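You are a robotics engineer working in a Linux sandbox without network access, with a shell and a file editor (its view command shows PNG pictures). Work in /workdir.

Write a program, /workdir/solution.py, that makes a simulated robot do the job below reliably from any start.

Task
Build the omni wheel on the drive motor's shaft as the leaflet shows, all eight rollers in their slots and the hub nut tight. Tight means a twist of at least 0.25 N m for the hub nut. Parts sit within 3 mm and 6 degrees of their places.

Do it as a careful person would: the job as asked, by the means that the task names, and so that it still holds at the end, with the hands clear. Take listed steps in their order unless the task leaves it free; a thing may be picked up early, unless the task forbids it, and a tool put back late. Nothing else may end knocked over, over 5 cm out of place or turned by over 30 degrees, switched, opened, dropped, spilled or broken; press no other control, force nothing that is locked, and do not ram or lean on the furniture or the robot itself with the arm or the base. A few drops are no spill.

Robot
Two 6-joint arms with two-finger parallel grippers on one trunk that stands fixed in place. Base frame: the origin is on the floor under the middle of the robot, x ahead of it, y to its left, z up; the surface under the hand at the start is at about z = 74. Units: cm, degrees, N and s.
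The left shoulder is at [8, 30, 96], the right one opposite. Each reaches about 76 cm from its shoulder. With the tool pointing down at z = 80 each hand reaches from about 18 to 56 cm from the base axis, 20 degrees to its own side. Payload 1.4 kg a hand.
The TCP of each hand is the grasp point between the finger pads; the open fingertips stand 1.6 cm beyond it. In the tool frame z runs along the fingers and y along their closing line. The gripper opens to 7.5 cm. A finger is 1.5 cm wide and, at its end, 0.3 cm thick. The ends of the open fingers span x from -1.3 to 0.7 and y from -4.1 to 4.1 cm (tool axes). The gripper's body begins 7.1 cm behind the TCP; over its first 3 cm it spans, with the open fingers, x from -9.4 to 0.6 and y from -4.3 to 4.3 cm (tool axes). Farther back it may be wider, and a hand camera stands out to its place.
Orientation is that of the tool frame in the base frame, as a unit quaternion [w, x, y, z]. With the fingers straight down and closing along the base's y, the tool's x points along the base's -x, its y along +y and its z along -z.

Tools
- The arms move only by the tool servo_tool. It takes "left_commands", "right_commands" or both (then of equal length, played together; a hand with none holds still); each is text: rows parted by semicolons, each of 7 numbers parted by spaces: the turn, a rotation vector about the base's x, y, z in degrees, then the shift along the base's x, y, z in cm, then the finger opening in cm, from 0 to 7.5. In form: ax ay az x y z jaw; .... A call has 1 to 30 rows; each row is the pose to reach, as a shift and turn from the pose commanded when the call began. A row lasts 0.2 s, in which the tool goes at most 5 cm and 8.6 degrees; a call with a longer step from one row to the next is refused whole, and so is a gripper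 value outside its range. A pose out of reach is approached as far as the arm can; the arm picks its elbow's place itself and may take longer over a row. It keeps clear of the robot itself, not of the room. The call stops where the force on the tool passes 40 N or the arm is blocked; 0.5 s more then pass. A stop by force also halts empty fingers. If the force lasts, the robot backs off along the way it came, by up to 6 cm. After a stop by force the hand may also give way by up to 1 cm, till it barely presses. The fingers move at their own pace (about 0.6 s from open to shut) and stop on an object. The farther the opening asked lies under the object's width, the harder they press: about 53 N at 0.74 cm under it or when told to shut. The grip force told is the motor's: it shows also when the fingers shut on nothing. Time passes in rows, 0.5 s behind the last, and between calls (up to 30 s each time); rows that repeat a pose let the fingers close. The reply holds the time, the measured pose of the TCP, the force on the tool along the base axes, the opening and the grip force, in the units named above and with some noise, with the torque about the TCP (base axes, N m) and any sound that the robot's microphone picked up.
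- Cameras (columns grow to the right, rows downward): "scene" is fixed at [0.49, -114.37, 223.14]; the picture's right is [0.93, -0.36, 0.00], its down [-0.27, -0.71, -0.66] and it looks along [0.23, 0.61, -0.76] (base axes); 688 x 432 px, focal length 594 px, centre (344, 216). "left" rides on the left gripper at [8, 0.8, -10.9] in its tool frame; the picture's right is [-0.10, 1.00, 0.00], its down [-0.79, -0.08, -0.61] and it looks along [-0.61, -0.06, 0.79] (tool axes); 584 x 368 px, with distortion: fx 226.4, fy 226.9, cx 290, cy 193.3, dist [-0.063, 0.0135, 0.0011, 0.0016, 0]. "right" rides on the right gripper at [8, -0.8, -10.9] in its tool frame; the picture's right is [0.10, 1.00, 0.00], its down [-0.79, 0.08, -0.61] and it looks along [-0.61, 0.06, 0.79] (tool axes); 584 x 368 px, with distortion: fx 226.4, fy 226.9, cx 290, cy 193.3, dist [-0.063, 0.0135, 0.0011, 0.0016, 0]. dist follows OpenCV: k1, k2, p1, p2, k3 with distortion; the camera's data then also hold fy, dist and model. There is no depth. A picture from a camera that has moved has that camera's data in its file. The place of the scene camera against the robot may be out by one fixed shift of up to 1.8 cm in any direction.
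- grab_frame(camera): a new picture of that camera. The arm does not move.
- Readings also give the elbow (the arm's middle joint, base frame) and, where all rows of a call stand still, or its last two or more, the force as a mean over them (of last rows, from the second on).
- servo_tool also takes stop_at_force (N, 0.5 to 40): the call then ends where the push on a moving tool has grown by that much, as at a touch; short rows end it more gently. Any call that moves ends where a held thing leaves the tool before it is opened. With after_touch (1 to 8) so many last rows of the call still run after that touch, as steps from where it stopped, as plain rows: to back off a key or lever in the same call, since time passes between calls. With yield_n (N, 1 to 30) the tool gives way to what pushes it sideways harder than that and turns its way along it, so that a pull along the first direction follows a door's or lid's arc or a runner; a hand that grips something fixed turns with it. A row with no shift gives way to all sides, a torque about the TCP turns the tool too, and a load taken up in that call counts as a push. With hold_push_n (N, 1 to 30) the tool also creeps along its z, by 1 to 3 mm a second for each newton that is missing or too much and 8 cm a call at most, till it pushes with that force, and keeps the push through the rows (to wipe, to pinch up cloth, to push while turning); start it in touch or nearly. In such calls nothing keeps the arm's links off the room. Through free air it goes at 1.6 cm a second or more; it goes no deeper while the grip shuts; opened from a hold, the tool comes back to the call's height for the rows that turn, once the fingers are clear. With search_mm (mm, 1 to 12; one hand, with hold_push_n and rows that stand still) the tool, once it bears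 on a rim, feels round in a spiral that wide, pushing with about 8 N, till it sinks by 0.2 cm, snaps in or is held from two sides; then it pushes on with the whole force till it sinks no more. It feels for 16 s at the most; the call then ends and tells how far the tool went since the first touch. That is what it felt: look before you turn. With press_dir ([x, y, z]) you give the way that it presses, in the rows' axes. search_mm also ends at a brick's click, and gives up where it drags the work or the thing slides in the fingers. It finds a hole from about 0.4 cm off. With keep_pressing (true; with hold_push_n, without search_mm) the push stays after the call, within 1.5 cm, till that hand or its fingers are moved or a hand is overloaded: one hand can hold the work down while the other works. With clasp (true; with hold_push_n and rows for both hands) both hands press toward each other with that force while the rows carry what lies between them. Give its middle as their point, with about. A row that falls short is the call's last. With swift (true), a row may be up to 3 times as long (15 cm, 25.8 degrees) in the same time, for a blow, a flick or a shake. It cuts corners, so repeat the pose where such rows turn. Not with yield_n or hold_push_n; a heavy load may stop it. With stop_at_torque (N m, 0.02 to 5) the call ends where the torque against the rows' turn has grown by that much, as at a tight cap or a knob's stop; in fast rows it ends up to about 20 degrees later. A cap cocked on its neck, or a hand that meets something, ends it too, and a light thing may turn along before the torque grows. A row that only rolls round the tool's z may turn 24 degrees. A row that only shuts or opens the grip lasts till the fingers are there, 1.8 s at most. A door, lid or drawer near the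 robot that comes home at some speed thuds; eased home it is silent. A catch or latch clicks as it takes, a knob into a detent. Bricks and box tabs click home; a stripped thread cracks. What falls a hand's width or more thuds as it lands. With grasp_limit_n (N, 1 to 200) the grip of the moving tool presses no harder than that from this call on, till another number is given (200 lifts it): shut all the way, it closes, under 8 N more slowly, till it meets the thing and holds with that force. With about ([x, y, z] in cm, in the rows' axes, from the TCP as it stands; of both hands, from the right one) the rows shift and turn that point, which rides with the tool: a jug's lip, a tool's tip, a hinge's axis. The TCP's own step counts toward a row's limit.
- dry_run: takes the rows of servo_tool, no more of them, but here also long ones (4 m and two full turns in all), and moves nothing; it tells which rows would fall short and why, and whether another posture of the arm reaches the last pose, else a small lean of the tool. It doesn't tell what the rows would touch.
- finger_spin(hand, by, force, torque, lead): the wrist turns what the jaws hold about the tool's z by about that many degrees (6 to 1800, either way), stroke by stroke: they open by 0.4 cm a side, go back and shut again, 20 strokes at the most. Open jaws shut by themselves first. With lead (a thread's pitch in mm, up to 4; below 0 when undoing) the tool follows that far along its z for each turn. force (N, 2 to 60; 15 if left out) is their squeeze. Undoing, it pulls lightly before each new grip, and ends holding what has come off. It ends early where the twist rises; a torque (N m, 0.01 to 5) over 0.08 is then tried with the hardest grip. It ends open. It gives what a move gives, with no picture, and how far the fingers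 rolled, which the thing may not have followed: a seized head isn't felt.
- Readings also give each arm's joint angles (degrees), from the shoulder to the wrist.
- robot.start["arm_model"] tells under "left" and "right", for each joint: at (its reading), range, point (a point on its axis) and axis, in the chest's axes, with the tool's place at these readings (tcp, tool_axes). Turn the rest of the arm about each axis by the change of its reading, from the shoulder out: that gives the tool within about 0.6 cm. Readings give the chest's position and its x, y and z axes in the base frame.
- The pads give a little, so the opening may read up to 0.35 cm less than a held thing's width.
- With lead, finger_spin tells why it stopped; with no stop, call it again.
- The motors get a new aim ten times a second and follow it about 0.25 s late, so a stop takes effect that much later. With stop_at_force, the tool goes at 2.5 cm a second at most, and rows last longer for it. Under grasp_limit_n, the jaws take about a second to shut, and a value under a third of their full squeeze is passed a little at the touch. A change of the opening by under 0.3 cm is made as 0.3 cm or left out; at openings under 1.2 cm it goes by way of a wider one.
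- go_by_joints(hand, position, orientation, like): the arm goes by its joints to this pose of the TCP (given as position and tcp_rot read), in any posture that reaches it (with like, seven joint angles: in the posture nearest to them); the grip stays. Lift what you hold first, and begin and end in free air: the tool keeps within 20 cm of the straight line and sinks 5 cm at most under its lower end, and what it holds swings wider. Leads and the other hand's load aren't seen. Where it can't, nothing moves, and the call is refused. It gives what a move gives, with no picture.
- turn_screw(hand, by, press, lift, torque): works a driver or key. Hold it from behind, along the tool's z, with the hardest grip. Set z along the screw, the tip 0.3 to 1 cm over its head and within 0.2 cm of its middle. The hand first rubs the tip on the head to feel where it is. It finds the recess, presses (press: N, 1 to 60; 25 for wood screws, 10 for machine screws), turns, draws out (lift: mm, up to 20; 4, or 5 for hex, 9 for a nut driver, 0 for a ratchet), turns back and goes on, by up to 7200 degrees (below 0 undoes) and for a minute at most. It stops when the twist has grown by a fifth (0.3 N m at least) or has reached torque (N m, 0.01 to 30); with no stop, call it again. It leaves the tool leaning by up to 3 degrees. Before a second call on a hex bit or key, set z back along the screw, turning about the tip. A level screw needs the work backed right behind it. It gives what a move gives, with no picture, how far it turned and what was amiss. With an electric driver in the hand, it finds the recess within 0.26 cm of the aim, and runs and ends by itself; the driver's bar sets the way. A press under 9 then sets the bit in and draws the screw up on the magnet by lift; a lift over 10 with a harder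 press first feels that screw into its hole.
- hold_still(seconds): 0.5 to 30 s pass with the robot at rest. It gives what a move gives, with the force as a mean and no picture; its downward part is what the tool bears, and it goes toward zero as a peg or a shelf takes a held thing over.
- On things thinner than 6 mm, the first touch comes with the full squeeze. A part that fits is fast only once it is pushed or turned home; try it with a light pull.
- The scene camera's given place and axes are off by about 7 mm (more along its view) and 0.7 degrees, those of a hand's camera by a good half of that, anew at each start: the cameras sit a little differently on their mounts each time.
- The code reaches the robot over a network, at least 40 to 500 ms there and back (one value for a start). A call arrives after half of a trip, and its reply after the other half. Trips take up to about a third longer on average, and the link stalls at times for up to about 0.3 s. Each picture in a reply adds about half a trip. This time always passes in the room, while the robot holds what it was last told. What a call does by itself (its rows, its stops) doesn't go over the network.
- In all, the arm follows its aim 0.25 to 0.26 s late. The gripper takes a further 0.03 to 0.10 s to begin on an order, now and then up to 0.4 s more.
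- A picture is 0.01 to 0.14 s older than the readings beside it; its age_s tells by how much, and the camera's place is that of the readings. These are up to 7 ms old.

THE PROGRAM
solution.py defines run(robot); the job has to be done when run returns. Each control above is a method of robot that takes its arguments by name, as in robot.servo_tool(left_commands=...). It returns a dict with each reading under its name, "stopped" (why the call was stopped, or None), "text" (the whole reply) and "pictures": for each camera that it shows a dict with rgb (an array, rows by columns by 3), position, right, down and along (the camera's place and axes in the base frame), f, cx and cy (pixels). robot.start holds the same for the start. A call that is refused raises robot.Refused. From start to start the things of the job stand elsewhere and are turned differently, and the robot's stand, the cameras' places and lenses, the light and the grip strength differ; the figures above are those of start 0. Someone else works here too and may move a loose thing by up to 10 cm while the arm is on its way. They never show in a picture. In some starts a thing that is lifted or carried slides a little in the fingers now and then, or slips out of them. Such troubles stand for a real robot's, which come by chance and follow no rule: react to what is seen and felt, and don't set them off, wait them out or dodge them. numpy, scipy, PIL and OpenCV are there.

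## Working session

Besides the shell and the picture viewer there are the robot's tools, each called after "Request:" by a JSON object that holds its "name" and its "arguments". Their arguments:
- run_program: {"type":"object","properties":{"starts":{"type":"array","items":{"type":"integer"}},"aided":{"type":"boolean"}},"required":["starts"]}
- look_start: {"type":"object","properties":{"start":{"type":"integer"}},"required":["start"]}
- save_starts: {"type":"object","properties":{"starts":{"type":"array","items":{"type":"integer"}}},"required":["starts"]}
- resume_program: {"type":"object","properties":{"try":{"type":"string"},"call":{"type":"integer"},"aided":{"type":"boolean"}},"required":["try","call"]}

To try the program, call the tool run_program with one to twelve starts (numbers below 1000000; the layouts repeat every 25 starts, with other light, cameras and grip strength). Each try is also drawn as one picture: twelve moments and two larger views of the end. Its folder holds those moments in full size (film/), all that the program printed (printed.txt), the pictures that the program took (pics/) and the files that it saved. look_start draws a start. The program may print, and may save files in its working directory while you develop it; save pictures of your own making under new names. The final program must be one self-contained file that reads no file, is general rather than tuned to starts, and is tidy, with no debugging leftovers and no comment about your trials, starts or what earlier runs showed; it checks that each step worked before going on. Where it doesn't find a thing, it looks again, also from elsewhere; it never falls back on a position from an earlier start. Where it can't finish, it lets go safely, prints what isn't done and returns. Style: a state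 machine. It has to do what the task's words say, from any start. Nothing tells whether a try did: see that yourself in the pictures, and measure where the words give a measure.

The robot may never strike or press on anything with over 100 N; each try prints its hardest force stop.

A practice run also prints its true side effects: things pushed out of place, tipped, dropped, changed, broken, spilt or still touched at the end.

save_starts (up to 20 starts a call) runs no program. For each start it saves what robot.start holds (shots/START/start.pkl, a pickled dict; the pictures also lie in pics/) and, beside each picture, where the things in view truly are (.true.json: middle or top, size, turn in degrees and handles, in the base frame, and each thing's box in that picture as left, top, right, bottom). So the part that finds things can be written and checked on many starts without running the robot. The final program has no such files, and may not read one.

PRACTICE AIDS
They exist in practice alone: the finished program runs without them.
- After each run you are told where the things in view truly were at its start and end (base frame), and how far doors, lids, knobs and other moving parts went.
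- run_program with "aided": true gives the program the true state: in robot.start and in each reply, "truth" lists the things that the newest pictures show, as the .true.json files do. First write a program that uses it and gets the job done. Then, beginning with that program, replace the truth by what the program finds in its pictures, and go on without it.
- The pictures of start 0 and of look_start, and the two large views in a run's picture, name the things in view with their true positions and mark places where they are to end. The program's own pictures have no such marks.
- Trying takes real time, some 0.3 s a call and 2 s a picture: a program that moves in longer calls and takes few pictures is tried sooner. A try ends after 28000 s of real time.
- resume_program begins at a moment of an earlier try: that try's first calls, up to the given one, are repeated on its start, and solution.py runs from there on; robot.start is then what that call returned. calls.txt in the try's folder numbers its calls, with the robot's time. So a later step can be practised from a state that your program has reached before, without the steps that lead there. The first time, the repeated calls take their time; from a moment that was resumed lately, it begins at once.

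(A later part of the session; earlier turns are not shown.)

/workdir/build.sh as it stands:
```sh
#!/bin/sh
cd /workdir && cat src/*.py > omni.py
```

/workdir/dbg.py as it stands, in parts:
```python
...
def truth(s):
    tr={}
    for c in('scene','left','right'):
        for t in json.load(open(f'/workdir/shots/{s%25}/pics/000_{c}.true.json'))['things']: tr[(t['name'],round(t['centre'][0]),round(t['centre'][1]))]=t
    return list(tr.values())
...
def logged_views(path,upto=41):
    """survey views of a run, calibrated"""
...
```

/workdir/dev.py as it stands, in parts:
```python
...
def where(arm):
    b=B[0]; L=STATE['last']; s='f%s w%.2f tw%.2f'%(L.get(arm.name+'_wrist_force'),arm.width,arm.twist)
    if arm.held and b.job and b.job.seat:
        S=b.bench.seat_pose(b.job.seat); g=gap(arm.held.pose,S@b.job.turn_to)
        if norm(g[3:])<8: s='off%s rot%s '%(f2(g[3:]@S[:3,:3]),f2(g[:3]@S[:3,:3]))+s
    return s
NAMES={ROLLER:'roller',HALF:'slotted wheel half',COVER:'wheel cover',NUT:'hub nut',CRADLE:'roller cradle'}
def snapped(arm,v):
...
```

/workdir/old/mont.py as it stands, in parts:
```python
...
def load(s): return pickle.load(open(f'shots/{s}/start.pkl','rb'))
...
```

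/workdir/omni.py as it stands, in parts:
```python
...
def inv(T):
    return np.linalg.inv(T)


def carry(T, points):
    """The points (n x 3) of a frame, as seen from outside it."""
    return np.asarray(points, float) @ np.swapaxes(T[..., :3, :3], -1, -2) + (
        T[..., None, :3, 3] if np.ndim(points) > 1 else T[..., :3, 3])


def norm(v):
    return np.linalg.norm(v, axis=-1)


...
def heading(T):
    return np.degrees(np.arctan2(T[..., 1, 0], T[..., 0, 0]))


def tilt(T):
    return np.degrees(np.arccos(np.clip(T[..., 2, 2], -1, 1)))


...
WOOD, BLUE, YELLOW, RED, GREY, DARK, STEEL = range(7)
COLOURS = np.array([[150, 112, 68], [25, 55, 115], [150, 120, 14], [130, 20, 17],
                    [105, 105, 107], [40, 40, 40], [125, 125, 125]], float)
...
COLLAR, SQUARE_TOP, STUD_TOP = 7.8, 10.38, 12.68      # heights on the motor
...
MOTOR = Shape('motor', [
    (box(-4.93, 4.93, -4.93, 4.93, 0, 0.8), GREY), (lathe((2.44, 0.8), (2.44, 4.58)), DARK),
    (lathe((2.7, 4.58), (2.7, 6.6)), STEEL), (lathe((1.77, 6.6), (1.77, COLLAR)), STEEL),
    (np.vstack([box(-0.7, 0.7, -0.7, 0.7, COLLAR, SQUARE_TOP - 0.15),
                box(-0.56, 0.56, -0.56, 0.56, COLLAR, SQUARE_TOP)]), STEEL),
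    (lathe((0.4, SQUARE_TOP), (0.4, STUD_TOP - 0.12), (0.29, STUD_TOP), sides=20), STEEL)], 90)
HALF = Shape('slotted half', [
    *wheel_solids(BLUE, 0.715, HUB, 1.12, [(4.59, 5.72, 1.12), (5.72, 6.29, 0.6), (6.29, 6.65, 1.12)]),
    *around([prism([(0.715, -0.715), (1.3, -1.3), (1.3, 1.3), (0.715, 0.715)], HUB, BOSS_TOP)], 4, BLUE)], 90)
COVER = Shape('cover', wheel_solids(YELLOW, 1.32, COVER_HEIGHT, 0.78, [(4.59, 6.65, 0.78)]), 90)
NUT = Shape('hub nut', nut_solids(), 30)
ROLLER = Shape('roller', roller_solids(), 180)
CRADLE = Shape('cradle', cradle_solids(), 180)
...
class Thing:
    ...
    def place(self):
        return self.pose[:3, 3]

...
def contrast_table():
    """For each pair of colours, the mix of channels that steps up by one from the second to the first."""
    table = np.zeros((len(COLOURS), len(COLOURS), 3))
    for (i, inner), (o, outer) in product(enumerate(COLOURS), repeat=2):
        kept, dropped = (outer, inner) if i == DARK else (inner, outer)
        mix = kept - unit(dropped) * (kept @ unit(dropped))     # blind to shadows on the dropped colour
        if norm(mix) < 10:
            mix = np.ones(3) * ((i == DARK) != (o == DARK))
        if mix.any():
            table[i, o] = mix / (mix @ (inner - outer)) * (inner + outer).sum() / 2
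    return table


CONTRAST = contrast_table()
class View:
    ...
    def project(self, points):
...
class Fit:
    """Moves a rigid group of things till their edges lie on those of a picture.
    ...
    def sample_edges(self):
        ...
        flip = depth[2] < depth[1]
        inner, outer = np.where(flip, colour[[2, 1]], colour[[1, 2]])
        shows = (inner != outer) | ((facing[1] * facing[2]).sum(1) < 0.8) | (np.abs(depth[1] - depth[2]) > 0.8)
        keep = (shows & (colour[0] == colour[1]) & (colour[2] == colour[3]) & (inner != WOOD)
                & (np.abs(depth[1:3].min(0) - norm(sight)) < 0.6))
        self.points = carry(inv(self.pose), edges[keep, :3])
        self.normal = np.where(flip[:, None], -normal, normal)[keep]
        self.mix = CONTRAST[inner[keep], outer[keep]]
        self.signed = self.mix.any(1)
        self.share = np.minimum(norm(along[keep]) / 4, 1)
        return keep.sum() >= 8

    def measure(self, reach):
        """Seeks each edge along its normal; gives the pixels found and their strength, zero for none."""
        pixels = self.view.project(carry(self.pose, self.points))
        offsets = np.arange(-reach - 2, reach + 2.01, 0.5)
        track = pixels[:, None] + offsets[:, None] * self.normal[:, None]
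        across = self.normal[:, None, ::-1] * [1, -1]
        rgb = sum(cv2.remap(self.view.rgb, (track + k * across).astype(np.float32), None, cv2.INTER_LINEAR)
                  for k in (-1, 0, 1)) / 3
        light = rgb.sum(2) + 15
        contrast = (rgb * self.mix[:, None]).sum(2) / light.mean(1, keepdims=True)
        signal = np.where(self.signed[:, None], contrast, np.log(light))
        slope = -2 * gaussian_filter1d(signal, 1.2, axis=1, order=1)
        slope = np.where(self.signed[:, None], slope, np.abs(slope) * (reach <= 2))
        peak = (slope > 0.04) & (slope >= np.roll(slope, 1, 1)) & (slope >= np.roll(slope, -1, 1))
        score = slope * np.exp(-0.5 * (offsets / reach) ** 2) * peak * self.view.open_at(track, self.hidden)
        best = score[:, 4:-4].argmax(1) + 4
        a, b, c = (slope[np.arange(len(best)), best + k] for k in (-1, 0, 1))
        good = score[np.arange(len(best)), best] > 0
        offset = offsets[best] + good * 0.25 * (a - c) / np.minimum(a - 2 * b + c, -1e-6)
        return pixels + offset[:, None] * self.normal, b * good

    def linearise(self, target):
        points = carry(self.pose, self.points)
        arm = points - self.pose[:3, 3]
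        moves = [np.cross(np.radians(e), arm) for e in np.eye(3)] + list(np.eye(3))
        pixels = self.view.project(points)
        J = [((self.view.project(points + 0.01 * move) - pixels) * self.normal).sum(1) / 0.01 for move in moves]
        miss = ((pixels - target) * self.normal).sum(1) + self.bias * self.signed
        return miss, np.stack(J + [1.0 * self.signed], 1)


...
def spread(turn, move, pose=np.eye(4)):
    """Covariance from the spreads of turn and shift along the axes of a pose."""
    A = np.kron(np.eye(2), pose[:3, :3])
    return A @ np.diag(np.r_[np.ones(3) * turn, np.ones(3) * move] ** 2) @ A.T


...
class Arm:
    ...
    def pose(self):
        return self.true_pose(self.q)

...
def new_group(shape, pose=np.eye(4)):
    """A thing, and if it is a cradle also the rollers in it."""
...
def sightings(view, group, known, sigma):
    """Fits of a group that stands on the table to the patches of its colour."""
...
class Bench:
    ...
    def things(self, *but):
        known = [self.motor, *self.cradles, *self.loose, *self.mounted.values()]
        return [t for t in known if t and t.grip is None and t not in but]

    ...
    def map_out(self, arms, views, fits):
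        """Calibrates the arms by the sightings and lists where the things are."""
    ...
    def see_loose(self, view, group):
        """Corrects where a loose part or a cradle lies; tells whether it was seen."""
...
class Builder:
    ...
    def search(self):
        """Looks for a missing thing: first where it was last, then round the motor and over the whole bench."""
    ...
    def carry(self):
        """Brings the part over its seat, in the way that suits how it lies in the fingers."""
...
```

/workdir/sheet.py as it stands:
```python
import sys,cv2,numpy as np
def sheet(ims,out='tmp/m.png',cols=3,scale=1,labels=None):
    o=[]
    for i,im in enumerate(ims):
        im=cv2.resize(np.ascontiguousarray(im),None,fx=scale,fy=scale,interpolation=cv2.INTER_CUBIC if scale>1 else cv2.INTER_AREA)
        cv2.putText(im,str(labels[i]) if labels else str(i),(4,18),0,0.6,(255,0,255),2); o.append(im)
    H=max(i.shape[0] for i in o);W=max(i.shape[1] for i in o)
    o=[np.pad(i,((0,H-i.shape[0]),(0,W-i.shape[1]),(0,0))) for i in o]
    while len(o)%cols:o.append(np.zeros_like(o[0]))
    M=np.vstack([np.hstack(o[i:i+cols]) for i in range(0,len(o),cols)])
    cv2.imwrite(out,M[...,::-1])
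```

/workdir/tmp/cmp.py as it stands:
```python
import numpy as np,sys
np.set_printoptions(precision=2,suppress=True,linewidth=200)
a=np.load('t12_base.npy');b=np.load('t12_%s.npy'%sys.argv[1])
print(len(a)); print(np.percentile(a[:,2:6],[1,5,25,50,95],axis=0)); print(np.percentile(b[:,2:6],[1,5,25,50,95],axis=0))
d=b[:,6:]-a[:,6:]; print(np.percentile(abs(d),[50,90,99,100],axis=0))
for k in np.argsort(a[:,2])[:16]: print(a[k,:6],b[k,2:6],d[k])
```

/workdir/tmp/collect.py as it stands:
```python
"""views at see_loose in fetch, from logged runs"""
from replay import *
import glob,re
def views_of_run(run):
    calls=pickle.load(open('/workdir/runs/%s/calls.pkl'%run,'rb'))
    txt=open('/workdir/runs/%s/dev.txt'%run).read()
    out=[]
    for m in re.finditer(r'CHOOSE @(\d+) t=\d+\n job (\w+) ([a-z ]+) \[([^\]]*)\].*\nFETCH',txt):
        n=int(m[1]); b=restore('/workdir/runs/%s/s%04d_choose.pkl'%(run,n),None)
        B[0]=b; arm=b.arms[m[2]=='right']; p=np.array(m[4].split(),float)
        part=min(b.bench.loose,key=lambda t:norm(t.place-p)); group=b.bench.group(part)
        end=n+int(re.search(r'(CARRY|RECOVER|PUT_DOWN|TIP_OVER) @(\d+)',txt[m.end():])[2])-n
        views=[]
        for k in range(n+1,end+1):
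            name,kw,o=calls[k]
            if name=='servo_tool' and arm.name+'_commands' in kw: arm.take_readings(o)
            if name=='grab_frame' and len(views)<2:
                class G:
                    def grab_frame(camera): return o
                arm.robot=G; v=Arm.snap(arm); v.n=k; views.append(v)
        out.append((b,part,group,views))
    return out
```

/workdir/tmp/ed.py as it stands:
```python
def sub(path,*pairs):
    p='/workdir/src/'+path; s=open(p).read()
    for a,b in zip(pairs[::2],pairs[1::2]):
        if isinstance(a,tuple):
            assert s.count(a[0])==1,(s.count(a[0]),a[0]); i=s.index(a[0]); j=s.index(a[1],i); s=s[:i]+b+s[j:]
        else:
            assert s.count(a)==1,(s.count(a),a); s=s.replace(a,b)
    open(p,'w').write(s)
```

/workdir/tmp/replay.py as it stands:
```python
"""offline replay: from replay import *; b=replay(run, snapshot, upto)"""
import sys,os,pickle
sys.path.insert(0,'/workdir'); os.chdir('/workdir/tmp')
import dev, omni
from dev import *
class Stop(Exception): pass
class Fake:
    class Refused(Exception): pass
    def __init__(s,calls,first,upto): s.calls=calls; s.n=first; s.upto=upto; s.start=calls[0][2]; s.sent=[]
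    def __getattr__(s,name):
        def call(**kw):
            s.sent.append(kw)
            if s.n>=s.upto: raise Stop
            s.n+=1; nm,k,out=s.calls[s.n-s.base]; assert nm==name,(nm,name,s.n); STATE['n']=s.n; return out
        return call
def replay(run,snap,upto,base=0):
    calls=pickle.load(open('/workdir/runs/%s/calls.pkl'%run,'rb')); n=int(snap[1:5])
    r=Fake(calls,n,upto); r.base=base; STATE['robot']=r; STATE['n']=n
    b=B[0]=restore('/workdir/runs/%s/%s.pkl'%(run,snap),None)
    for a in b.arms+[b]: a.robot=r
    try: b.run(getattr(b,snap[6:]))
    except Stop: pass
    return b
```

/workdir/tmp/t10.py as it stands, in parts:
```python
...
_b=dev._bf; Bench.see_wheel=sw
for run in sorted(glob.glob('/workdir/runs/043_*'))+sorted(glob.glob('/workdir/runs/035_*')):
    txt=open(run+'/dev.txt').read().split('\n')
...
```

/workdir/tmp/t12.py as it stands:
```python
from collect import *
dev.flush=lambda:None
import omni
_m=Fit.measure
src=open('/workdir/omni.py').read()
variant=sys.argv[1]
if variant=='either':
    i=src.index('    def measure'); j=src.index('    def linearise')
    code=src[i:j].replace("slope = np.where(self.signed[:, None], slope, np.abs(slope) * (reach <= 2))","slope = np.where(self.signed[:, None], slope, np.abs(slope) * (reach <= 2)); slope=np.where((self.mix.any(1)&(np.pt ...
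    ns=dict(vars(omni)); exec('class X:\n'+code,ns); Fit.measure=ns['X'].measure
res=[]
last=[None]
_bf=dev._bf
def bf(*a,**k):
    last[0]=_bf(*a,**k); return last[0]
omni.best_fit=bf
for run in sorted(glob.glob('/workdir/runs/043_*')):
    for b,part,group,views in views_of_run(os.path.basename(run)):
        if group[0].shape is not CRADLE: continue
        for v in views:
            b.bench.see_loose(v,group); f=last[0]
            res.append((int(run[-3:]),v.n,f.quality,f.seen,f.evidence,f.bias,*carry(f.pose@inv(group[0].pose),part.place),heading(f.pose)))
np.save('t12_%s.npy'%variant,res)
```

```bash
cd /workdir/tmp && python3 - <<'E'
s=open('collect.py').read()
s=s.replace("""        end=n+int(re.search(r'(CARRY|RECOVER|PUT_DOWN|TIP_OVER) @(\\d+)',txt[m.end():])[2])-n
""","""        e=re.search(r'(CARRY|RECOVER|PUT_DOWN|TIP_OVER) @(\\d+)',txt[m.end():])
        if not e: continue
        end=int(e[2])
""")
open('collect.py','w').write(s)
E
(python3 t12.py base & python3 t12.py either; wait) 2>&1 | tail; python3 cmp.py either
```

```text
198
[[  0.5  176.11  30.75  -1.35]
 [  0.6  178.94 108.6   -1.08]
 [  0.73 197.46 170.88  -0.26]
 [  0.85 224.3  206.36  -0.11]
 [  0.95 277.9  261.92   0.07]]
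[[  0.52 175.63  38.92  -1.13]
 [  0.65 178.81 107.5   -0.79]
 [  0.79 197.1  181.55  -0.18]
 [  0.9  224.21 214.58  -0.05]
 [  0.96 276.87 278.13   0.11]]
[[0.   0.   0.01 0.02]
 [0.02 0.03 0.04 0.09]
 [0.1  0.23 0.15 1.02]
 [0.67 0.57 0.44 1.75]]
[108.   308.     0.49 202.98 107.01  -0.68] [  0.49 203.45 108.17  -0.28] [-0.02 -0.03 -0.04 -0.  ]
[108.   268.     0.5  228.94 112.23  -0.72] [  0.55 226.2  113.37  -0.52] [ 0.05  0.02 -0.03  0.36]
[100.   123.     0.5  236.85  35.21  -0.13] [  0.52 236.07  45.34  -0.1 ] [-0.03  0.    0.01 -0.24]
[100.   113.     0.54 251.1   41.6   -1.11] [  0.54 250.04  17.01  -0.87] [ 0.01 -0.05 -0.03 -0.06]
[109.   178.     0.57 272.99  96.87  -0.11] [  0.78 272.45 183.77   0.  ] [-0.06  0.22  0.11 -1.  ]
[107.   172.     0.58 192.48 153.88  -0.61] [  0.6  192.24 161.17  -0.4 ] [-0.   -0.01 -0.01  0.04]
[106.   176.     0.59 253.03  31.12  -0.78] [  0.65 250.35  39.6    0.09] [ 0.09 -0.22 -0.15  1.75]
[106.   174.     0.6  238.99  77.83  -0.56] [  0.65 244.45  79.46   0.01] [-0.67  0.1   0.26  0.93]
[111.   125.     0.6  257.74 123.9   -0.5 ] [  0.71 248.81  49.9   -0.05] [-0.02 -0.23 -0.09 -0.47]
[108.   306.     0.6  200.33 135.43  -0.38] [  0.66 200.   153.55  -0.18] [-0.01 -0.04 -0.04  0.  ]
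[107.    85.     0.6  249.07 160.91  -0.53] [  0.77 249.48 195.58   0.05] [ 0.   -0.03 -0.06  0.01]
[108.   232.     0.6  194.4  171.62  -0.08] [  0.67 194.84 178.7    0.05] [-0.01 -0.01 -0.01  0.03]
[108.   175.     0.6  226.82 153.82  -0.09] [  0.73 225.85 177.85   0.11] [-0.01 -0.03 -0.03 -0.05]
[107.   112.     0.61 222.58 153.73  -0.64] [  0.69 223.02 173.76  -0.34] [-0.01 -0.03 -0.03 -0.01]
[108.   141.     0.61 238.91 135.43   0.07] [  0.74 240.48 177.11   0.11] [-0.03  0.06  0.05 -0.27]
[100.   163.     0.61 233.69  18.73  -1.29] [  0.62 233.5    0.84  -0.95] [ 0.05 -0.13 -0.05 -0.39]
```

```bash
cd /workdir/tmp && cat > t13.py <<'E'
from collect import *
from sheet import sheet
dev.flush=lambda:None
want={}
for a in sys.argv[1:]:
    r,n=a.split('/'); want.setdefault(r,[]).append(int(n))
last=[None]
def bf(*a,**k):
    last[0]=dev._bf(*a,**k); return last[0]
omni.best_fit=bf
ims=[];labels=[]
for r,ns in want.items():
    for b,part,group,views in views_of_run('043_start'+r):
        if not any(v.n in ns for v in views): continue
        for v in views:
            b.bench.see_loose(v,group); f=last[0]
            if v.n in ns:
                im=cv2.resize(cv2.convertScaleAbs(v.rgb,alpha=1.8),None,fx=3,fy=3,interpolation=cv2.INTER_CUBIC)
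                t,s=f.measure(2); miss,_=f.linearise(t)
                U=v.project(carry(f.pose,f.points))
                for u,sg,ok in zip(U,f.signed,(s>0)&(abs(miss)<1)):
                    cv2.circle(im,tuple(int(round(x*8)) for x in (u+.5)*3-.5),8,((0,255,0) if ok else (255,0,0)) if sg else (0,120,255),-1,cv2.LINE_AA,3)
                c=(v.project(part.place)*3).astype(int); x=int(np.clip(c[0]-370,0,im.shape[1]-750)); y=int(np.clip(c[1]-250,0,im.shape[0]-420))
                ims.append(im[y:y+420,x:x+750]); labels.append('%s %d q%.2f b%.2f'%(r,v.n,f.quality,f.bias))
sheet(ims,out='/workdir/tmp/m.png',cols=2,scale=1,labels=labels)
E
python3 t13.py 108/308 106/174 106/176 100/163 111/125 109/178
```

```text
(no output)
```

View /workdir/tmp/m.png

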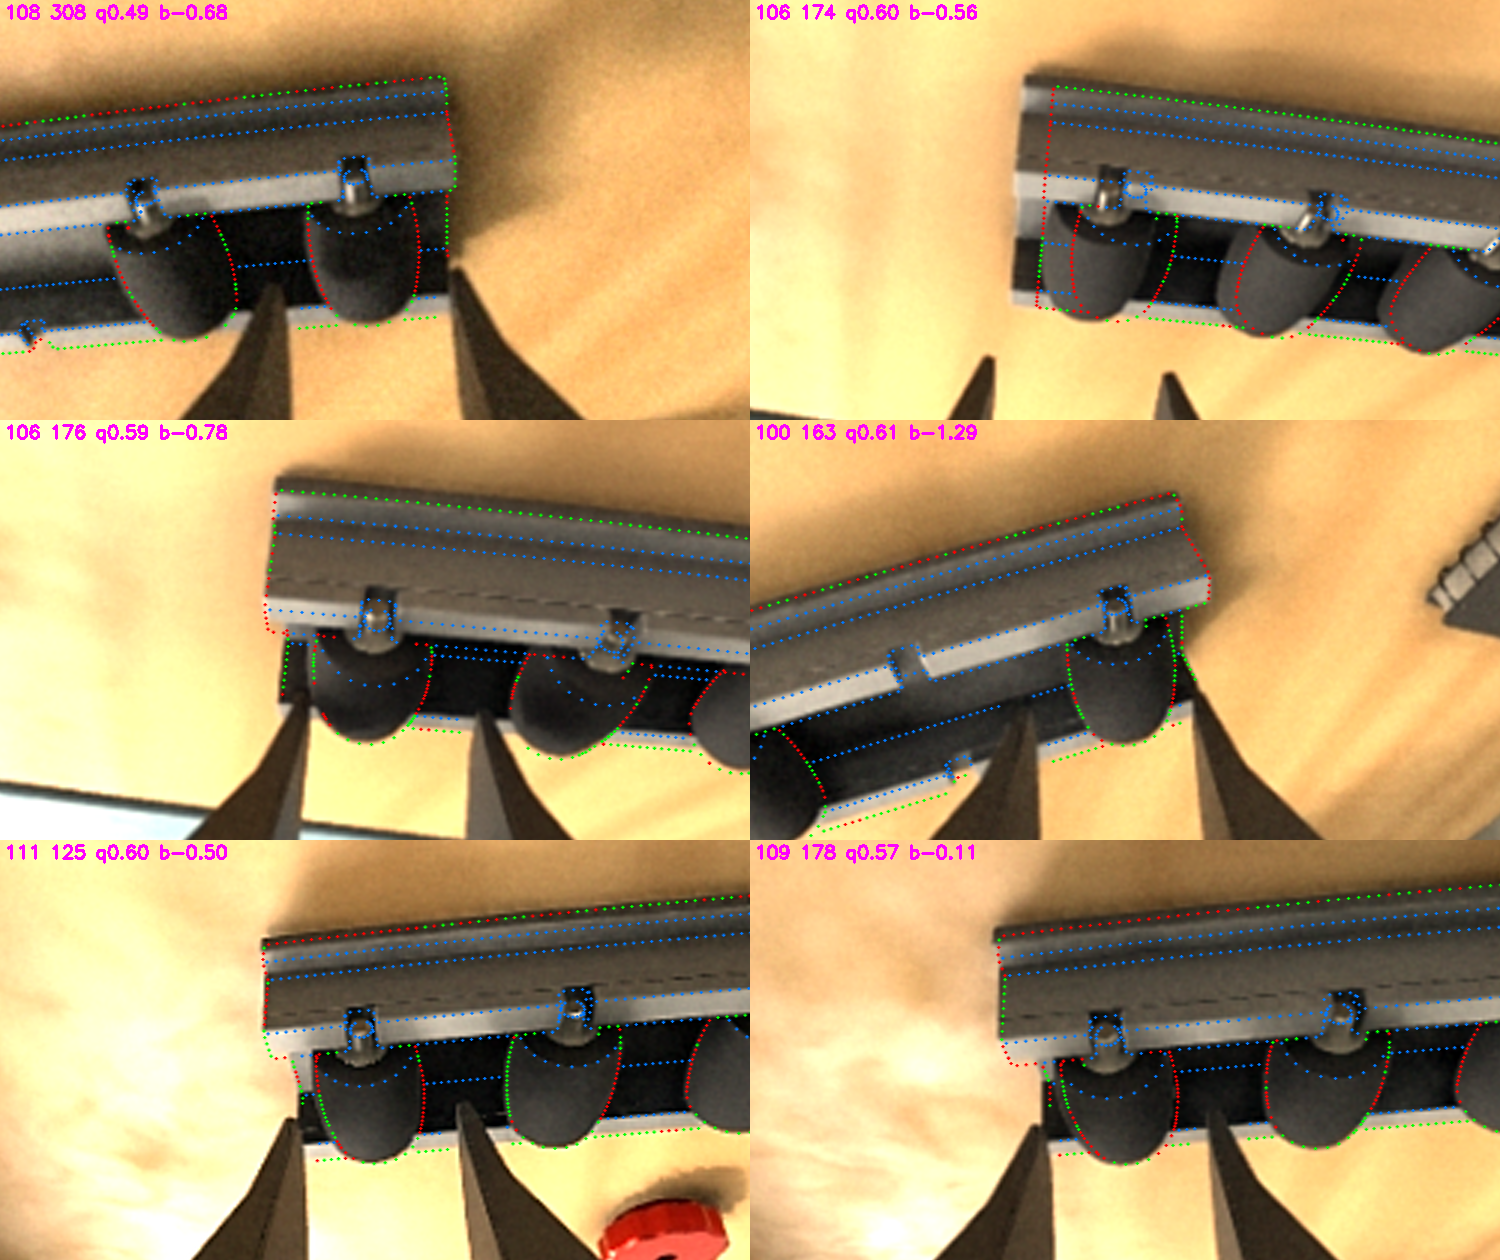

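```bash
cd /workdir/tmp && cat > t12.py <<'E'
from collect import *
dev.flush=lambda:None
import omni
src=open('/workdir/omni.py').read()
variant=sys.argv[1]
i=src.index('    def measure'); j=src.index('    def linearise')
line="slope = np.where(self.signed[:, None], slope, np.abs(slope) * (reach <= 2))"
extra=''
if 'B' in variant: extra+="; slope=np.where((self.mix.any(1)&(np.ptp(self.mix,axis=1)<1e-6))[:,None],np.maximum(slope,-0.7*slope),slope)"
if 'A' in variant: extra+="; gw=(abs(self.mix-CONTRAST[GREY,WOOD]).sum(1)<1e-6)[:,None]; s2=2*gaussian_filter1d((rgb[...,0]-rgb[...,2])*4/light.mean(1,keepdims=True),1.2,axis=1,order=1); slope=np.where(gw,np.sqrt(np.maximum(slope,0)*np.maximum(s2,0)),slope)"
if 'C' in variant: extra+="; gw=(abs(self.mix-CONTRAST[GREY,WOOD]).sum(1)<1e-6)[:,None]; s2=-2*gaussian_filter1d((rgb * self.mix[:, None]).sum(2)/light,1.2,axis=1,order=1); slope=np.where(gw,s2,slope)"
if 'D' in variant: extra+="; gw=(abs(self.mix-CONTRAST[GREY,WOOD]).sum(1)<1e-6)[:,None]; s2=2*gaussian_filter1d((rgb[...,0]-rgb[...,2])*4/light.mean(1,keepdims=True),1.2,axis=1,order=1); slope=np.where(gw,s2,slope)"
code=src[i:j].replace(line,line+extra)
ns=dict(vars(omni)); exec('class X:\n'+code,ns); Fit.measure=ns['X'].measure
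res=[]
last=[None]
_bf=dev._bf
def bf(*a,**k):
    last[0]=_bf(*a,**k); return last[0]
omni.best_fit=bf
for run in sorted(glob.glob('/workdir/runs/043_*')):
    for b,part,group,views in views_of_run(os.path.basename(run)):
        if group[0].shape is not CRADLE or len(views)<2: continue
        for v in views:
            b.bench.see_loose(v,group); f=last[0]
            res.append((int(run[-3:]),v.n,f.quality,f.seen,f.evidence,f.bias,*carry(f.pose@inv(group[0].pose),part.place),heading(f.pose),tilt(f.pose)))
np.save('t12_%s.npy'%variant,res)
E
cat > cmp.py <<'E'
import numpy as np,sys
np.set_printoptions(precision=2,suppress=True,linewidth=200)
for v in sys.argv[1:]:
    a=np.load('t12_%s.npy'%v); d=a[1::2,6:10]-a[::2,6:10]
    print(v,len(a),'q',np.percentile(a[:,2],[0,1,5,25,50]),'b',np.percentile(a[:,5],[1,5,50,95,99]),'e',np.percentile(a[:,4],[1,5,50]),'tilt',np.percentile(a[:,10],[50,90,99]))
    print('    2nd-1st',np.percentile(np.linalg.norm(d[:,:3],axis=1),[50,90,97,100]),np.percentile(abs(d[:,3]),[50,90,97,100]),'z',np.percentile(a[:,8],[1,10,50,90,99]))
E
for p in "base A" "B AB" "BC BD"; do for v in $p; do python3 t12.py $v & done; wait; done 2>&1 | tail; python3 cmp.py base A B AB BC BD
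```

```text
base 198 q [0.49 0.5  0.6  0.73 0.85] b [-1.35 -1.08 -0.11  0.07  0.12] e [ 30.75 108.6  206.36] tilt [0.86 1.35 2.1 ]
    2nd-1st [0.14 0.32 0.35 0.87] [0.14 0.41 0.57 1.27] z [75.64 75.83 76.07 76.28 76.42]
A 198 q [0.56 0.64 0.69 0.78 0.88] b [-0.35 -0.29  0.01  0.18  0.25] e [135.56 161.37 212.8 ] tilt [0.78 1.16 1.54]
    2nd-1st [0.14 0.31 0.35 0.36] [0.13 0.33 0.51 0.57] z [75.64 75.84 76.09 76.28 76.45]
B 198 q [0.54 0.54 0.65 0.79 0.9 ] b [-1.06 -0.7  -0.06  0.1   0.12] e [ 49.95 100.71 213.61] tilt [0.84 1.28 1.79]
    2nd-1st [0.15 0.32 0.36 0.38] [0.14 0.57 1.05 1.82] z [75.64 75.83 76.06 76.28 76.42]
AB 198 q [0.68 0.74 0.79 0.9  0.94] b [-0.32 -0.17  0.04  0.21  0.25] e [152.55 179.93 227.67] tilt [0.78 1.16 1.62]
    2nd-1st [0.15 0.31 0.34 0.36] [0.12 0.35 0.49 0.57] z [75.64 75.84 76.07 76.28 76.46]
BC 198 q [0.65 0.72 0.77 0.87 0.92] b [-0.6  -0.4  -0.    0.25  0.34] e [152.89 172.7  223.07] tilt [0.75 1.13 1.46]
    2nd-1st [0.15 0.31 0.34 0.36] [0.14 0.35 0.5  0.67] z [75.64 75.82 76.07 76.27 76.43]
BD 198 q [0.82 0.83 0.88 0.92 0.95] b [-0.1  -0.06  0.12  0.33  0.37] e [174.98 185.26 233.63] tilt [0.77 1.16 1.73]
    2nd-1st [0.16 0.31 0.34 0.36] [0.12 0.32 0.44 0.58] z [75.64 75.84 76.07 76.28 76.45]
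```

```bash
cd /workdir/tmp && cat > t14.py <<'E'
import sys; sys.path.insert(0,'/workdir')
from dbg import *
import glob,re
variant=sys.argv[1]
src=open('/workdir/omni.py').read()
i=src.index('    def measure'); j=src.index('    def linearise')
line="slope = np.where(self.signed[:, None], slope, np.abs(slope) * (reach <= 2))"
extra=''
if 'B' in variant: extra+="; slope=np.where((self.mix.any(1)&(np.ptp(self.mix,axis=1)<1e-6))[:,None]&(self.shape is CRADLE),np.maximum(slope,-0.7*slope),slope)"
if 'E' in variant: extra+="; slope=np.where((self.mix.any(1)&(np.ptp(self.mix,axis=1)<1e-6))[:,None],np.maximum(slope,-0.7*slope),slope)"
if 'A' in variant: extra+="; gw=(abs(self.mix-CONTRAST[GREY,WOOD]).sum(1)<1e-6)[:,None]; s2=2*gaussian_filter1d((rgb[...,0]-rgb[...,2])*4/light.mean(1,keepdims=True),1.2,axis=1,order=1); slope=np.where(gw,np.sqrt(np.maximum(slope,0)*np.maximum(s2,0)),slope)"
if 'D' in variant: omni.CONTRAST[GREY,WOOD]=omni.CONTRAST[DARK,WOOD]*(COLOURS[GREY]+COLOURS[WOOD]).sum()/(COLOURS[DARK]+COLOURS[WOOD]).sum()
code=src[i:j].replace(line,line+extra)
ns=dict(vars(omni)); exec('class X:\n'+code,ns); Fit.measure=ns['X'].measure
_ls=omni.least_squares; cost=[]
def ls(*a,**k):
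    r=_ls(*a,**k); cost.append((r.cost,(len(r.fun)-24)//6)); return r
omni.least_squares=ls
NAMES={HALF:'slotted wheel half',COVER:'wheel cover',NUT:'hub nut',CRADLE:'roller cradle',MOTOR:'motor'}
out=[]
for run in sorted(glob.glob('/workdir/runs/043_*')):
    n=int(re.search(r'CHOOSE @(\d+)',open(run+'/dev.txt').read())[1])
    b,views=logged_views(run+'/calls.pkl',n)
    def sight(views, shapes, sigma=spread(5, 2)):
        return [fit for view in views for shape in shapes for fit in sightings(view, new_group(shape), [], sigma)]
    large=(MOTOR,HALF,COVER,CRADLE)
    fits=sight(views[:8],large); b.bench.map_out(b.arms,views,fits)
    fits+=sight(views[8:],large); b.bench.map_out(b.arms,views,fits)
    b.bench.map_out(b.arms,views,fits+sight(views,[NUT],spread([1,1,8],.3)))
    T=truth(int(run[-3:])); P=[];Q=[]
    for t in b.bench.things():
        if t.shape is ROLLER: continue
        c=[x for x in T if NAMES[t.shape] in x['name']]
        if c:
            c=min(c,key=lambda x:norm(np.array(x['centre'][:2])-t.place[:2]))
            if norm(np.array(c['centre'][:2])-t.place[:2])<4: P.append(t.place[:2]); Q.append(c['centre'][:2])
    P=np.array(P);Q=np.array(Q); P-=P.mean(0);Q-=Q.mean(0); u,s,vt=np.linalg.svd(P.T@Q); e=norm(P@u@vt-Q)
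    print(variant,run[-3:],'cost %.0f n %d per %.2f'%(*cost[-1],cost[-1][0]/cost[-1][1]),'rms %.2f (%d)'%(np.sqrt((e**2).mean()),len(e)),'motor q %.2f cradle q %.2f'%tuple(np.mean([f.quality for f in fits if f.shape is s]) for s in (MOTOR,CRADLE)),len(b.bench.missing),flush=True)
    out.append((cost[-1][0]/cost[-1][1],cost[-1][1],np.sqrt((e**2).mean())))
print(variant,'mean',np.mean(out,0))
E
(python3 t14.py base > t14_base.txt & python3 t14.py BD > t14_BD.txt; wait) 2>&1 | tail -5; paste t14_base.txt t14_BD.txt
```

```text
base 100 cost 200 n 55 per 3.63 rms 0.09 (5) motor q 0.80 cradle q 0.73 0	BD 100 cost 208 n 55 per 3.78 rms 0.07 (5) motor q 0.78 cradle q 0.90 0
base 101 cost 237 n 55 per 4.30 rms 0.20 (4) motor q 0.81 cradle q 0.82 0	BD 101 cost 255 n 54 per 4.73 rms 0.16 (4) motor q 0.79 cradle q 0.91 0
base 102 cost 150 n 53 per 2.83 rms 0.13 (5) motor q 0.81 cradle q 0.85 0	BD 102 cost 176 n 56 per 3.14 rms 0.07 (5) motor q 0.81 cradle q 0.90 0
base 103 cost 151 n 57 per 2.65 rms 0.19 (5) motor q 0.81 cradle q 0.78 0	BD 103 cost 139 n 58 per 2.39 rms 0.13 (5) motor q 0.80 cradle q 0.91 0
base 104 cost 155 n 53 per 2.93 rms 0.17 (5) motor q 0.79 cradle q 0.78 0	BD 104 cost 147 n 54 per 2.72 rms 0.11 (5) motor q 0.81 cradle q 0.87 0
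base 105 cost 162 n 55 per 2.95 rms 0.23 (5) motor q 0.80 cradle q 0.74 0	BD 105 cost 147 n 57 per 2.58 rms 0.17 (5) motor q 0.79 cradle q 0.90 0
base 106 cost 198 n 51 per 3.88 rms 0.24 (5) motor q 0.81 cradle q 0.82 0	BD 106 cost 204 n 51 per 3.99 rms 0.18 (5) motor q 0.78 cradle q 0.93 0
base 107 cost 168 n 51 per 3.29 rms 0.24 (5) motor q 0.82 cradle q 0.74 0	BD 107 cost 183 n 54 per 3.40 rms 0.18 (5) motor q 0.79 cradle q 0.90 0
base 108 cost 202 n 52 per 3.88 rms 0.15 (5) motor q 0.79 cradle q 0.71 0	BD 108 cost 188 n 53 per 3.54 rms 0.12 (5) motor q 0.76 cradle q 0.90 0
base 109 cost 163 n 47 per 3.48 rms 0.13 (4) motor q 0.83 cradle q 0.74 0	BD 109 cost 144 n 47 per 3.06 rms 0.10 (4) motor q 0.79 cradle q 0.93 0
base 111 cost 280 n 55 per 5.08 rms 0.27 (5) motor q 0.82 cradle q 0.76 0	BD 111 cost 289 n 56 per 5.16 rms 0.25 (5) motor q 0.77 cradle q 0.91 0
base 113 cost 222 n 58 per 3.83 rms 0.14 (5) motor q 0.82 cradle q 0.79 0	BD 113 cost 221 n 59 per 3.75 rms 0.08 (5) motor q 0.82 cradle q 0.91 0
base mean [ 3.56 53.5   0.18]	BD mean [ 3.52 54.5   0.14]
```

```bash
cd /workdir && grep -n -E "^(SEARCH|\*\*|RECOVER| job)|fit .* roller" runs/043_start102/dev.txt | awk -F: '$1>60' | grep -v -E "q0\.[0-4]" | cut -c1-130 | head -90; grep -c . runs/043_start102/dev.txt; grep -l "DROP roller" runs/*/dev.txt
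```

```text
67:   fit 73 roller q0.92 n29 e20 b-0.08 [-1.48 -0.18 -0.26 0.01 -0.02 0.02] 
70:   fit 75 roller q0.93 n30 e22 b-0.13 [-0.21 0.02 0.13 -0.06 -0.07 -0.03] 
75:   fit 77 roller q1.00 n29 e23 b-0.13 [-0.02 -0.07 0.02 0.01 0.00 -0.00] 
80:   fit 79 roller q1.00 n29 e23 b-0.12 [0.01 0.22 -0.01 -0.01 -0.00 0.00] 
87:   fit 83 roller q0.82 n12 e8 b0.01 [0.14 1.03 -0.57 0.02 -0.00 -0.05] 
96:   fit 87 roller q0.88 n29 e17 b0.09 [0.01 1.06 -0.19 -0.01 -0.03 -0.07] 
99: job right roller [59.34 -14.47 75.69] -> roller 8 cost 1.3 lean 30 roll 6
108:** SETBACK 94 the fingers missed the roller
109:RECOVER @94 t=194
114:SEARCH @97 t=199
116:   fit 99 roller q0.76 n19 e8 b0.00 [2.14 -0.64 -2.01 -10.72 -1.04 -0.28] x12
118:   fit 99 roller q0.89 n10 e5 b0.06 [-1.56 -1.02 -4.70 -7.01 -0.68 -0.36] x12
119:   fit 99 roller q0.77 n20 e7 b0.07 [-0.03 -0.73 -5.13 -0.90 -0.40 0.84] x12
120:   fit 99 roller q0.65 n16 e1 b0.02 [-1.85 -3.79 69.80 -14.26 24.40 0.65] x12
121:   fit 99 roller q0.64 n17 e6 b-0.20 [-7.01 2.75 -68.21 9.36 15.12 0.11] x6
122:   fit 99 roller q0.72 n8 e3 b0.00 [-1.34 -0.50 -53.56 11.11 13.26 0.39] x6
125:   fit 99 roller q0.56 n13 e3 b-0.19 [-0.93 -0.75 -98.25 10.22 19.51 -0.47] x6
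126:   fit 99 roller q0.51 n12 e1 b-0.08 [-0.71 -1.04 25.58 12.34 34.85 0.22] x6
127:   fit 99 roller q0.65 n10 e3 b0.02 [0.25 -0.79 -8.11 12.83 38.20 -0.51] x6
129:   fit 101 roller q0.66 n21 e5 b0.23 [-2.24 -0.14 -0.68 -0.50 -0.15 -0.00] x5
131: job right roller [54.71 -14.67 75.68] -> roller 5 cost 0.2 lean 20 roll 0
141:   fit 113 roller q0.93 n28 e20 b-0.05 [-1.31 -0.17 0.17 0.01 0.06 0.20] 
144:   fit 115 roller q0.89 n28 e20 b-0.09 [-0.11 -0.02 0.03 -0.00 -0.03 0.02] 
149:   fit 117 roller q0.96 n28 e21 b-0.14 [0.34 0.02 -0.12 -0.00 -0.02 0.02] 
154:   fit 122 roller q0.93 n27 e18 b-0.20 [0.08 0.02 -0.09 -0.00 -0.04 0.02] 
161:   fit 126 roller q0.68 n12 e7 b-0.20 [-0.39 -0.06 0.24 -0.01 0.02 -0.03] 
170:   fit 130 roller q0.91 n33 e20 b0.07 [-1.07 0.01 -0.88 0.00 0.00 -0.06] 
173: job left roller [44.95 48.10 76.13] -> roller 1 cost 0.0 lean 15 roll 0
184:   fit 140 roller q0.80 n30 e18 b-0.14 [-0.54 0.08 0.12 0.01 0.01 0.03] 
187:   fit 143 roller q0.98 n29 e21 b-0.11 [-0.36 -0.01 0.03 0.03 0.07 -0.01] 
192:   fit 145 roller q0.98 n30 e22 b-0.11 [0.11 0.01 0.17 -0.00 -0.01 -0.00] 
196:   fit 147 roller q0.98 n30 e22 b-0.07 [0.18 0.00 -0.18 0.00 0.01 0.01] 
205:   fit 153 roller q0.98 n30 e23 b-0.13 [-0.18 -0.01 -0.06 -0.00 -0.00 0.00] 
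210:   fit 156 roller q0.98 n29 e23 b-0.08 [0.24 0.01 0.05 -0.00 -0.00 -0.00] 
217:   fit 160 roller q0.52 n15 e3 b0.03 [0.24 0.04 0.30 -0.00 0.09 0.05] 
218:   fit 160 roller q0.80 n11 e7 b0.11 [-0.21 0.07 0.37 -0.03 -0.36 -0.32] x26
227:   fit 164 roller q0.84 n36 e18 b0.06 [-0.22 0.01 -0.64 -0.01 0.02 -0.04] 
230: job left roller [40.08 49.09 76.24] -> roller 2 cost 0.0 lean 15 roll 0
240:   fit 174 roller q0.93 n29 e21 b-0.09 [-0.97 0.24 -0.30 -0.01 -0.06 0.04] 
243:   fit 176 roller q0.94 n26 e20 b-0.08 [0.15 0.13 -0.13 0.00 -0.00 -0.01] 
248:   fit 178 roller q0.93 n24 e22 b-0.08 [0.02 0.03 0.16 0.01 -0.01 -0.02] 
255:   fit 182 roller q0.78 n16 e9 b-0.12 [-0.23 -0.25 -0.07 0.01 -0.01 -0.01] 
264:   fit 186 roller q0.89 n39 e22 b0.05 [-0.04 -0.04 -0.20 -0.00 -0.00 0.01] 
267: job left roller [35.59 49.90 76.30] -> roller 3 cost 0.0 lean 15 roll 0
277:   fit 195 roller q0.98 n30 e23 b-0.11 [-1.25 0.33 -0.47 0.00 0.02 0.02] 
280:   fit 197 roller q0.93 n28 e21 b-0.14 [-0.01 -0.06 -0.03 0.00 -0.00 0.00] 
285:   fit 199 roller q0.92 n21 e19 b-0.16 [-0.00 0.07 0.01 0.00 0.00 -0.01] 
292:   fit 203 roller q0.85 n15 e10 b-0.10 [0.03 -0.38 -0.20 0.00 0.00 0.00] 
301:   fit 207 roller q0.88 n37 e19 b0.09 [0.00 0.39 0.03 -0.01 -0.00 -0.06] 
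304: job left roller [31.13 50.69 76.41] -> roller 4 cost 0.0 lean 15 roll 0
314:   fit 215 roller q0.96 n29 e22 b-0.05 [-1.17 0.29 -0.23 -0.00 -0.00 0.06] 
317:   fit 217 roller q0.93 n28 e20 b-0.21 [0.26 0.04 -0.07 -0.11 0.02 0.00] 
322:   fit 219 roller q0.92 n23 e18 b-0.25 [-0.04 0.03 0.06 -0.03 -0.02 0.03] 
326:   fit 223 roller q0.98 n22 e20 b-0.28 [-0.01 -0.00 0.13 -0.01 -0.00 0.01] 
333:   fit 227 roller q0.80 n18 e10 b-0.11 [0.24 -0.21 -0.13 0.03 0.03 -0.03] 
342:   fit 231 roller q0.86 n36 e18 b0.02 [-0.34 0.35 0.01 -0.00 -0.00 0.02] 
345:** SETBACK 231 no hand can get at the roller
346:RECOVER @231 t=460
350:SEARCH @233 t=466
357: job right roller [63.23 -13.93 75.62] -> roller 6 cost 2.5 lean 5 roll 18
366:** SETBACK 244 the fingers missed the roller
367:RECOVER @244 t=490
372:SEARCH @247 t=495
375:   fit 249 roller q0.64 n15 e1 b0.07 [0.31 -0.58 80.50 -17.01 23.90 0.72] x12
376:   fit 249 roller q0.59 n17 e3 b-0.57 [2.71 3.76 121.29 5.57 15.13 -0.47] x6
377:   fit 249 roller q0.69 n17 e4 b-0.28 [2.68 6.91 135.21 7.42 13.20 -0.07] x6
379:   fit 249 roller q0.57 n15 e3 b-0.23 [0.39 0.34 84.13 6.45 19.23 -0.56] x6
380:   fit 249 roller q0.62 n13 e2 b0.03 [0.44 0.25 153.18 8.18 36.59 0.35] x6
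382:   fit 251 roller q0.51 n32 e5 b0.29 [-0.89 0.46 -2.88 0.01 -0.25 0.24] x5
384:   fit 253 roller q0.58 n30 e4 b-0.14 [-2.07 1.82 0.58 -0.20 0.23 -0.08] x5
386: job left roller [48.06 -15.38 75.33] -> roller 6 cost 2.5 lean 35 roll 6
391:** SETBACK 257 the roller is not where it was
392:RECOVER @257 t=523
396:SEARCH @259 t=527
400:   fit 262 roller q0.57 n14 e2 b-0.00 [-0.60 -0.06 3.66 4.88 0.47 -0.52] x12
402:   fit 262 roller q0.67 n19 e5 b-0.20 [-2.18 2.25 -101.85 -7.15 36.58 10.46] x12
411:   fit 270 roller q0.52 n30 e1 b0.32 [0.27 -0.67 23.46 11.25 -37.42 -8.36] x12
412:   fit 270 roller q0.61 n8 e2 b0.07 [2.99 -0.38 165.51 2.79 -11.02 -10.63] x6
416:   fit 273 roller q0.67 n20 e3 b0.42 [0.02 -5.97 8.37 13.70 -34.84 -8.30] x12
427:   fit 282 roller q0.55 n16 e4 b0.05 [0.57 -1.32 11.47 15.45 14.96 -1.47] x6
432:   fit 288 roller q0.60 n10 e2 b-0.34 [-0.65 2.97 -2.21 3.59 3.26 -1.01] x12
435:   fit 290 roller q0.89 n8 e4 b-0.00 [-0.73 2.87 25.55 -12.02 22.08 -2.30] x24
436:   fit 290 roller q0.60 n20 e-0 b-0.10 [-1.57 9.59 -1.74 -12.87 36.93 7.32] x24
438:   fit 290 roller q0.53 n15 e2 b-0.05 [-0.68 2.60 26.68 2.43 1.80 0.63] x12
439:   fit 290 roller q0.66 n13 e3 b0.00 [2.34 -2.23 109.09 15.00 10.92 -0.88] x12
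447:   fit 296 roller q0.61 n16 e3 b-0.07 [-2.98 -1.27 5.07 2.22 13.29 -1.93] x6
450:   fit 298 roller q0.85 n20 e8 b-0.56 [0.26 4.34 -96.85 -13.57 -8.88 -1.71] x6
451:   fit 298 roller q0.56 n25 e5 b-0.43 [2.09 1.84 49.64 -11.88 -10.77 0.25] x12
452:   fit 298 roller q0.57 n15 e3 b-0.27 [-7.30 3.82 -88.19 3.09 14.44 -0.88] x6
453:   fit 298 roller q0.52 n16 e1 b0.11 [-5.66 2.83 -95.61 1.79 18.26 -1.48] x6
1007
runs/037_start0/dev.txt
runs/037_start1/dev.txt
```

```bash
cd /workdir/tmp && cat > e1.py <<'E'
from ed import sub
sub('c_view.py',
"        kept, dropped = (outer, inner) if i == DARK else (inner, outer)\n",
"        kept, dropped = (outer, inner) if i == DARK or (i, o) == (GREY, WOOD) else (inner, outer)\n",
"        self.signed = self.mix.any(1)\n",
"        self.signed = self.mix.any(1)\n        self.shady = ((inner == DARK) & (outer == GREY))[keep]      # grey in the shade can be the darker one\n",
"        slope = np.where(self.signed[:, None], slope, np.abs(slope) * (reach <= 2))\n",
"        slope = np.where(self.signed[:, None], slope, np.abs(slope) * (reach <= 2))\n        slope = np.where(self.shady[:, None] & (slope < 0), -0.7 * slope, slope)\n")
sub('b_shapes.py',"(0.29, STUD_TOP), sides=20), STEEL)], 90)","(0.29, STUD_TOP), sides=20), DARK)], 90)")
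E
python3 e1.py && ../build.sh && python3 - <<'E'
import sys; sys.path.insert(0,'/workdir')
from omni import *
print(CONTRAST[GREY,WOOD],CONTRAST[DARK,WOOD],CONTRAST[STEEL,WOOD],CONTRAST[GREY,DARK],CONTRAST[STEEL,DARK],CONTRAST[STEEL,GREY])
E
(python3 t14.py new > t14_new.txt & python3 t12.py new; wait) 2>&1 | tail -5; cat t14_new.txt; python3 cmp.py new BD
```

```text
[-3.73777925 -0.27062075  3.93347663] [-2.67220903 -0.13361045  2.80581948] [-2.74408551  0.75579572  4.80828979] [1.10913706 1.10913706 1.10913706] [0.97058824 0.97058824 0.97058824] [0. 0. 0.]
new 100 cost 207 n 55 per 3.77 rms 0.07 (5) motor q 0.79 cradle q 0.90 0
new 101 cost 266 n 55 per 4.85 rms 0.17 (4) motor q 0.79 cradle q 0.92 0
new 102 cost 183 n 57 per 3.21 rms 0.09 (5) motor q 0.78 cradle q 0.90 0
new 103 cost 167 n 58 per 2.88 rms 0.16 (5) motor q 0.76 cradle q 0.91 0
new 104 cost 136 n 53 per 2.57 rms 0.11 (5) motor q 0.81 cradle q 0.86 0
new 105 cost 155 n 57 per 2.72 rms 0.18 (5) motor q 0.76 cradle q 0.89 0
new 106 cost 204 n 51 per 4.00 rms 0.18 (5) motor q 0.77 cradle q 0.92 0
new 107 cost 208 n 54 per 3.85 rms 0.18 (5) motor q 0.78 cradle q 0.90 0
new 108 cost 183 n 52 per 3.51 rms 0.11 (5) motor q 0.76 cradle q 0.90 0
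new 109 cost 151 n 47 per 3.21 rms 0.11 (4) motor q 0.79 cradle q 0.93 0
new 111 cost 280 n 56 per 4.99 rms 0.24 (5) motor q 0.78 cradle q 0.91 0
new 113 cost 239 n 60 per 3.99 rms 0.07 (5) motor q 0.79 cradle q 0.91 0
new mean [ 3.63 54.58  0.14]
new 198 q [0.82 0.82 0.87 0.92 0.95] b [-0.09 -0.05  0.12  0.33  0.37] e [175.19 184.4  232.56] tilt [0.77 1.16 1.74]
    2nd-1st [0.16 0.31 0.34 0.36] [0.12 0.32 0.43 0.58] z [75.64 75.84 76.07 76.28 76.45]
BD 198 q [0.82 0.83 0.88 0.92 0.95] b [-0.1  -0.06  0.12  0.33  0.37] e [174.98 185.26 233.63] tilt [0.77 1.16 1.73]
    2nd-1st [0.16 0.31 0.34 0.36] [0.12 0.32 0.44 0.58] z [75.64 75.84 76.07 76.28 76.45]
```

```bash
cd /workdir/tmp && cat t10.py; for r in 100 101 102 103 104 105 106 107 108 109 111 113; do awk '/^SEAT/{f=1} /^RELEASE/{exit} f' ../runs/043_start$r/dev.txt | grep -E "=> seen|ENTER|PRESS" | tail -4 | cut -c1-62 | tr '\n' '|' | sed 's/   => seen //g; s/   //g'; echo; done
```

```text
from replay import *
import glob
def motor(stud,drop=False):
    S=[(c,k) for c,k in zip(MOTOR.corners,MOTOR.colours)]
    S[-1]=(S[-1][0],stud)
    return Shape('motor',S,90)
V=[MOTOR,motor(DARK),motor(WOOD)]
_sw=Bench.see_wheel; OUT=[]
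def sw(self,view):
    if not self.mounted and view.arm.held:
        b=B[0]; o=[]
        for sh in V:
            t=Thing(sh,self.motor.pose); prior=level(t.pose,TABLE)
            f=_b(view,[t],self.things(self.motor),shift([0,1,-1,0,0],[0,0,0,1,-1])@prior,spread([.5,.5,2],[.6,.6,.25]),GOOD_FIT)
            o.append('q%.2f e%3.0f %s'%(f.quality,f.evidence,f2(view.arm.held.place-carry(f.pose,[0,0,COLLAR]))))
        OUT.append(o)
    return _sw(self,view)
_b=dev._bf; Bench.see_wheel=sw
for run in sorted(glob.glob('/workdir/runs/043_*'))+sorted(glob.glob('/workdir/runs/035_*')):
    txt=open(run+'/dev.txt').read().split('\n')
    i=[k for k,l in enumerate(txt) if 'ENTER True' in l][0]; n=int([l for l in txt[i:] if ' fit ' in l][0].split()[1])
    snap=sorted(glob.glob(run+'/s*_seat.pkl'))[0]; OUT.clear()
    try: replay(run.split('/')[-1],os.path.basename(snap)[:-4],n)
    except AssertionError as e: print(run,'diverged'); continue
    print(run[-8:],' | '.join(OUT[-2])); print('    home',' | '.join(OUT[-1]))
off[-0.16 -0.11 3.08] rot[3.81 -3.95 0.29] f[-0.5, |ENTER True|off[0.02 0.09 0.04] rot[0.01 0.78 -0.26] f[-2.3, -1|PRESS True|
off[-0.13 0.17 3.07] rot[-3.78 -3.51 0.05] f[2.4, -|ENTER True|off[0.00 -0.07 0.06] rot[0.19 0.19 0.28] f[-0.7, 1.|PRESS True|
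off[0.05 0.19 3.05] rot[-3.57 -3.36 0.28] f[1.2, -0|ENTER True|off[-0.00 -0.06 0.10] rot[-0.39 -0.38 0.08] f[-0.7,|PRESS True|
off[0.01 -0.01 3.07] rot[-3.99 -3.53 -0.25] f[2.2, |ENTER True|off[0.03 -0.12 0.03] rot[0.10 0.18 0.05] f[-2.1, 0.|PRESS True|
off[-0.05 0.21 3.05] rot[-3.71 -3.79 -0.03] f[2.9, |ENTER True|off[0.07 -0.08 0.11] rot[0.26 -0.39 0.23] f[-0.2, 0|PRESS True|
off[0.03 0.06 2.96] rot[-3.49 -3.25 -0.07] f[2.5, -|ENTER True|off[0.12 -0.13 0.23] rot[-0.30 -0.53 0.28] f[-1.1, |PRESS True|
off[0.02 0.17 3.06] rot[-4.08 -3.89 -0.35] f[2.0, -|ENTER True|off[-0.01 -0.08 0.10] rot[0.10 -0.35 0.17] f[0.2, 0|PRESS True|
off[-0.14 0.16 3.05] rot[-3.84 -3.97 -0.69] f[-2.1,|ENTER True|off[-0.29 -0.12 0.42] rot[0.14 0.51 0.78] f[-2.3, 1|PRESS True|
off[-0.09 -0.22 3.20] rot[4.39 -3.14 0.15] f[-1.3, |ENTER True|off[0.04 -0.09 0.03] rot[0.32 0.29 -0.01] f[-0.5, 0|PRESS True|
off[-0.41 -0.10 0.19] rot[0.84 0.01 0.54] f[-0.4, -|off[-0.34 -0.10 0.14] rot[0.54 0.06 1.12] f[-2.4, -|off[-0.09 -0.04 0.08] rot[0.20 -0.27 -2.07] f[-4.9,|PRESS True|
off[-0.14 0.12 3.02] rot[-3.90 -3.31 0.10] f[2.9, -|ENTER True|off[-0.03 -0.04 0.13] rot[-0.06 -0.34 -0.02] f[-0.4|PRESS True|
ENTER True|off[-0.35 -0.11 0.20] rot[0.17 -0.37 0.14] f[-2.0, |off[-0.31 -0.13 0.14] rot[0.72 0.19 1.34] f[-3.9, 0|PRESS True|
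```

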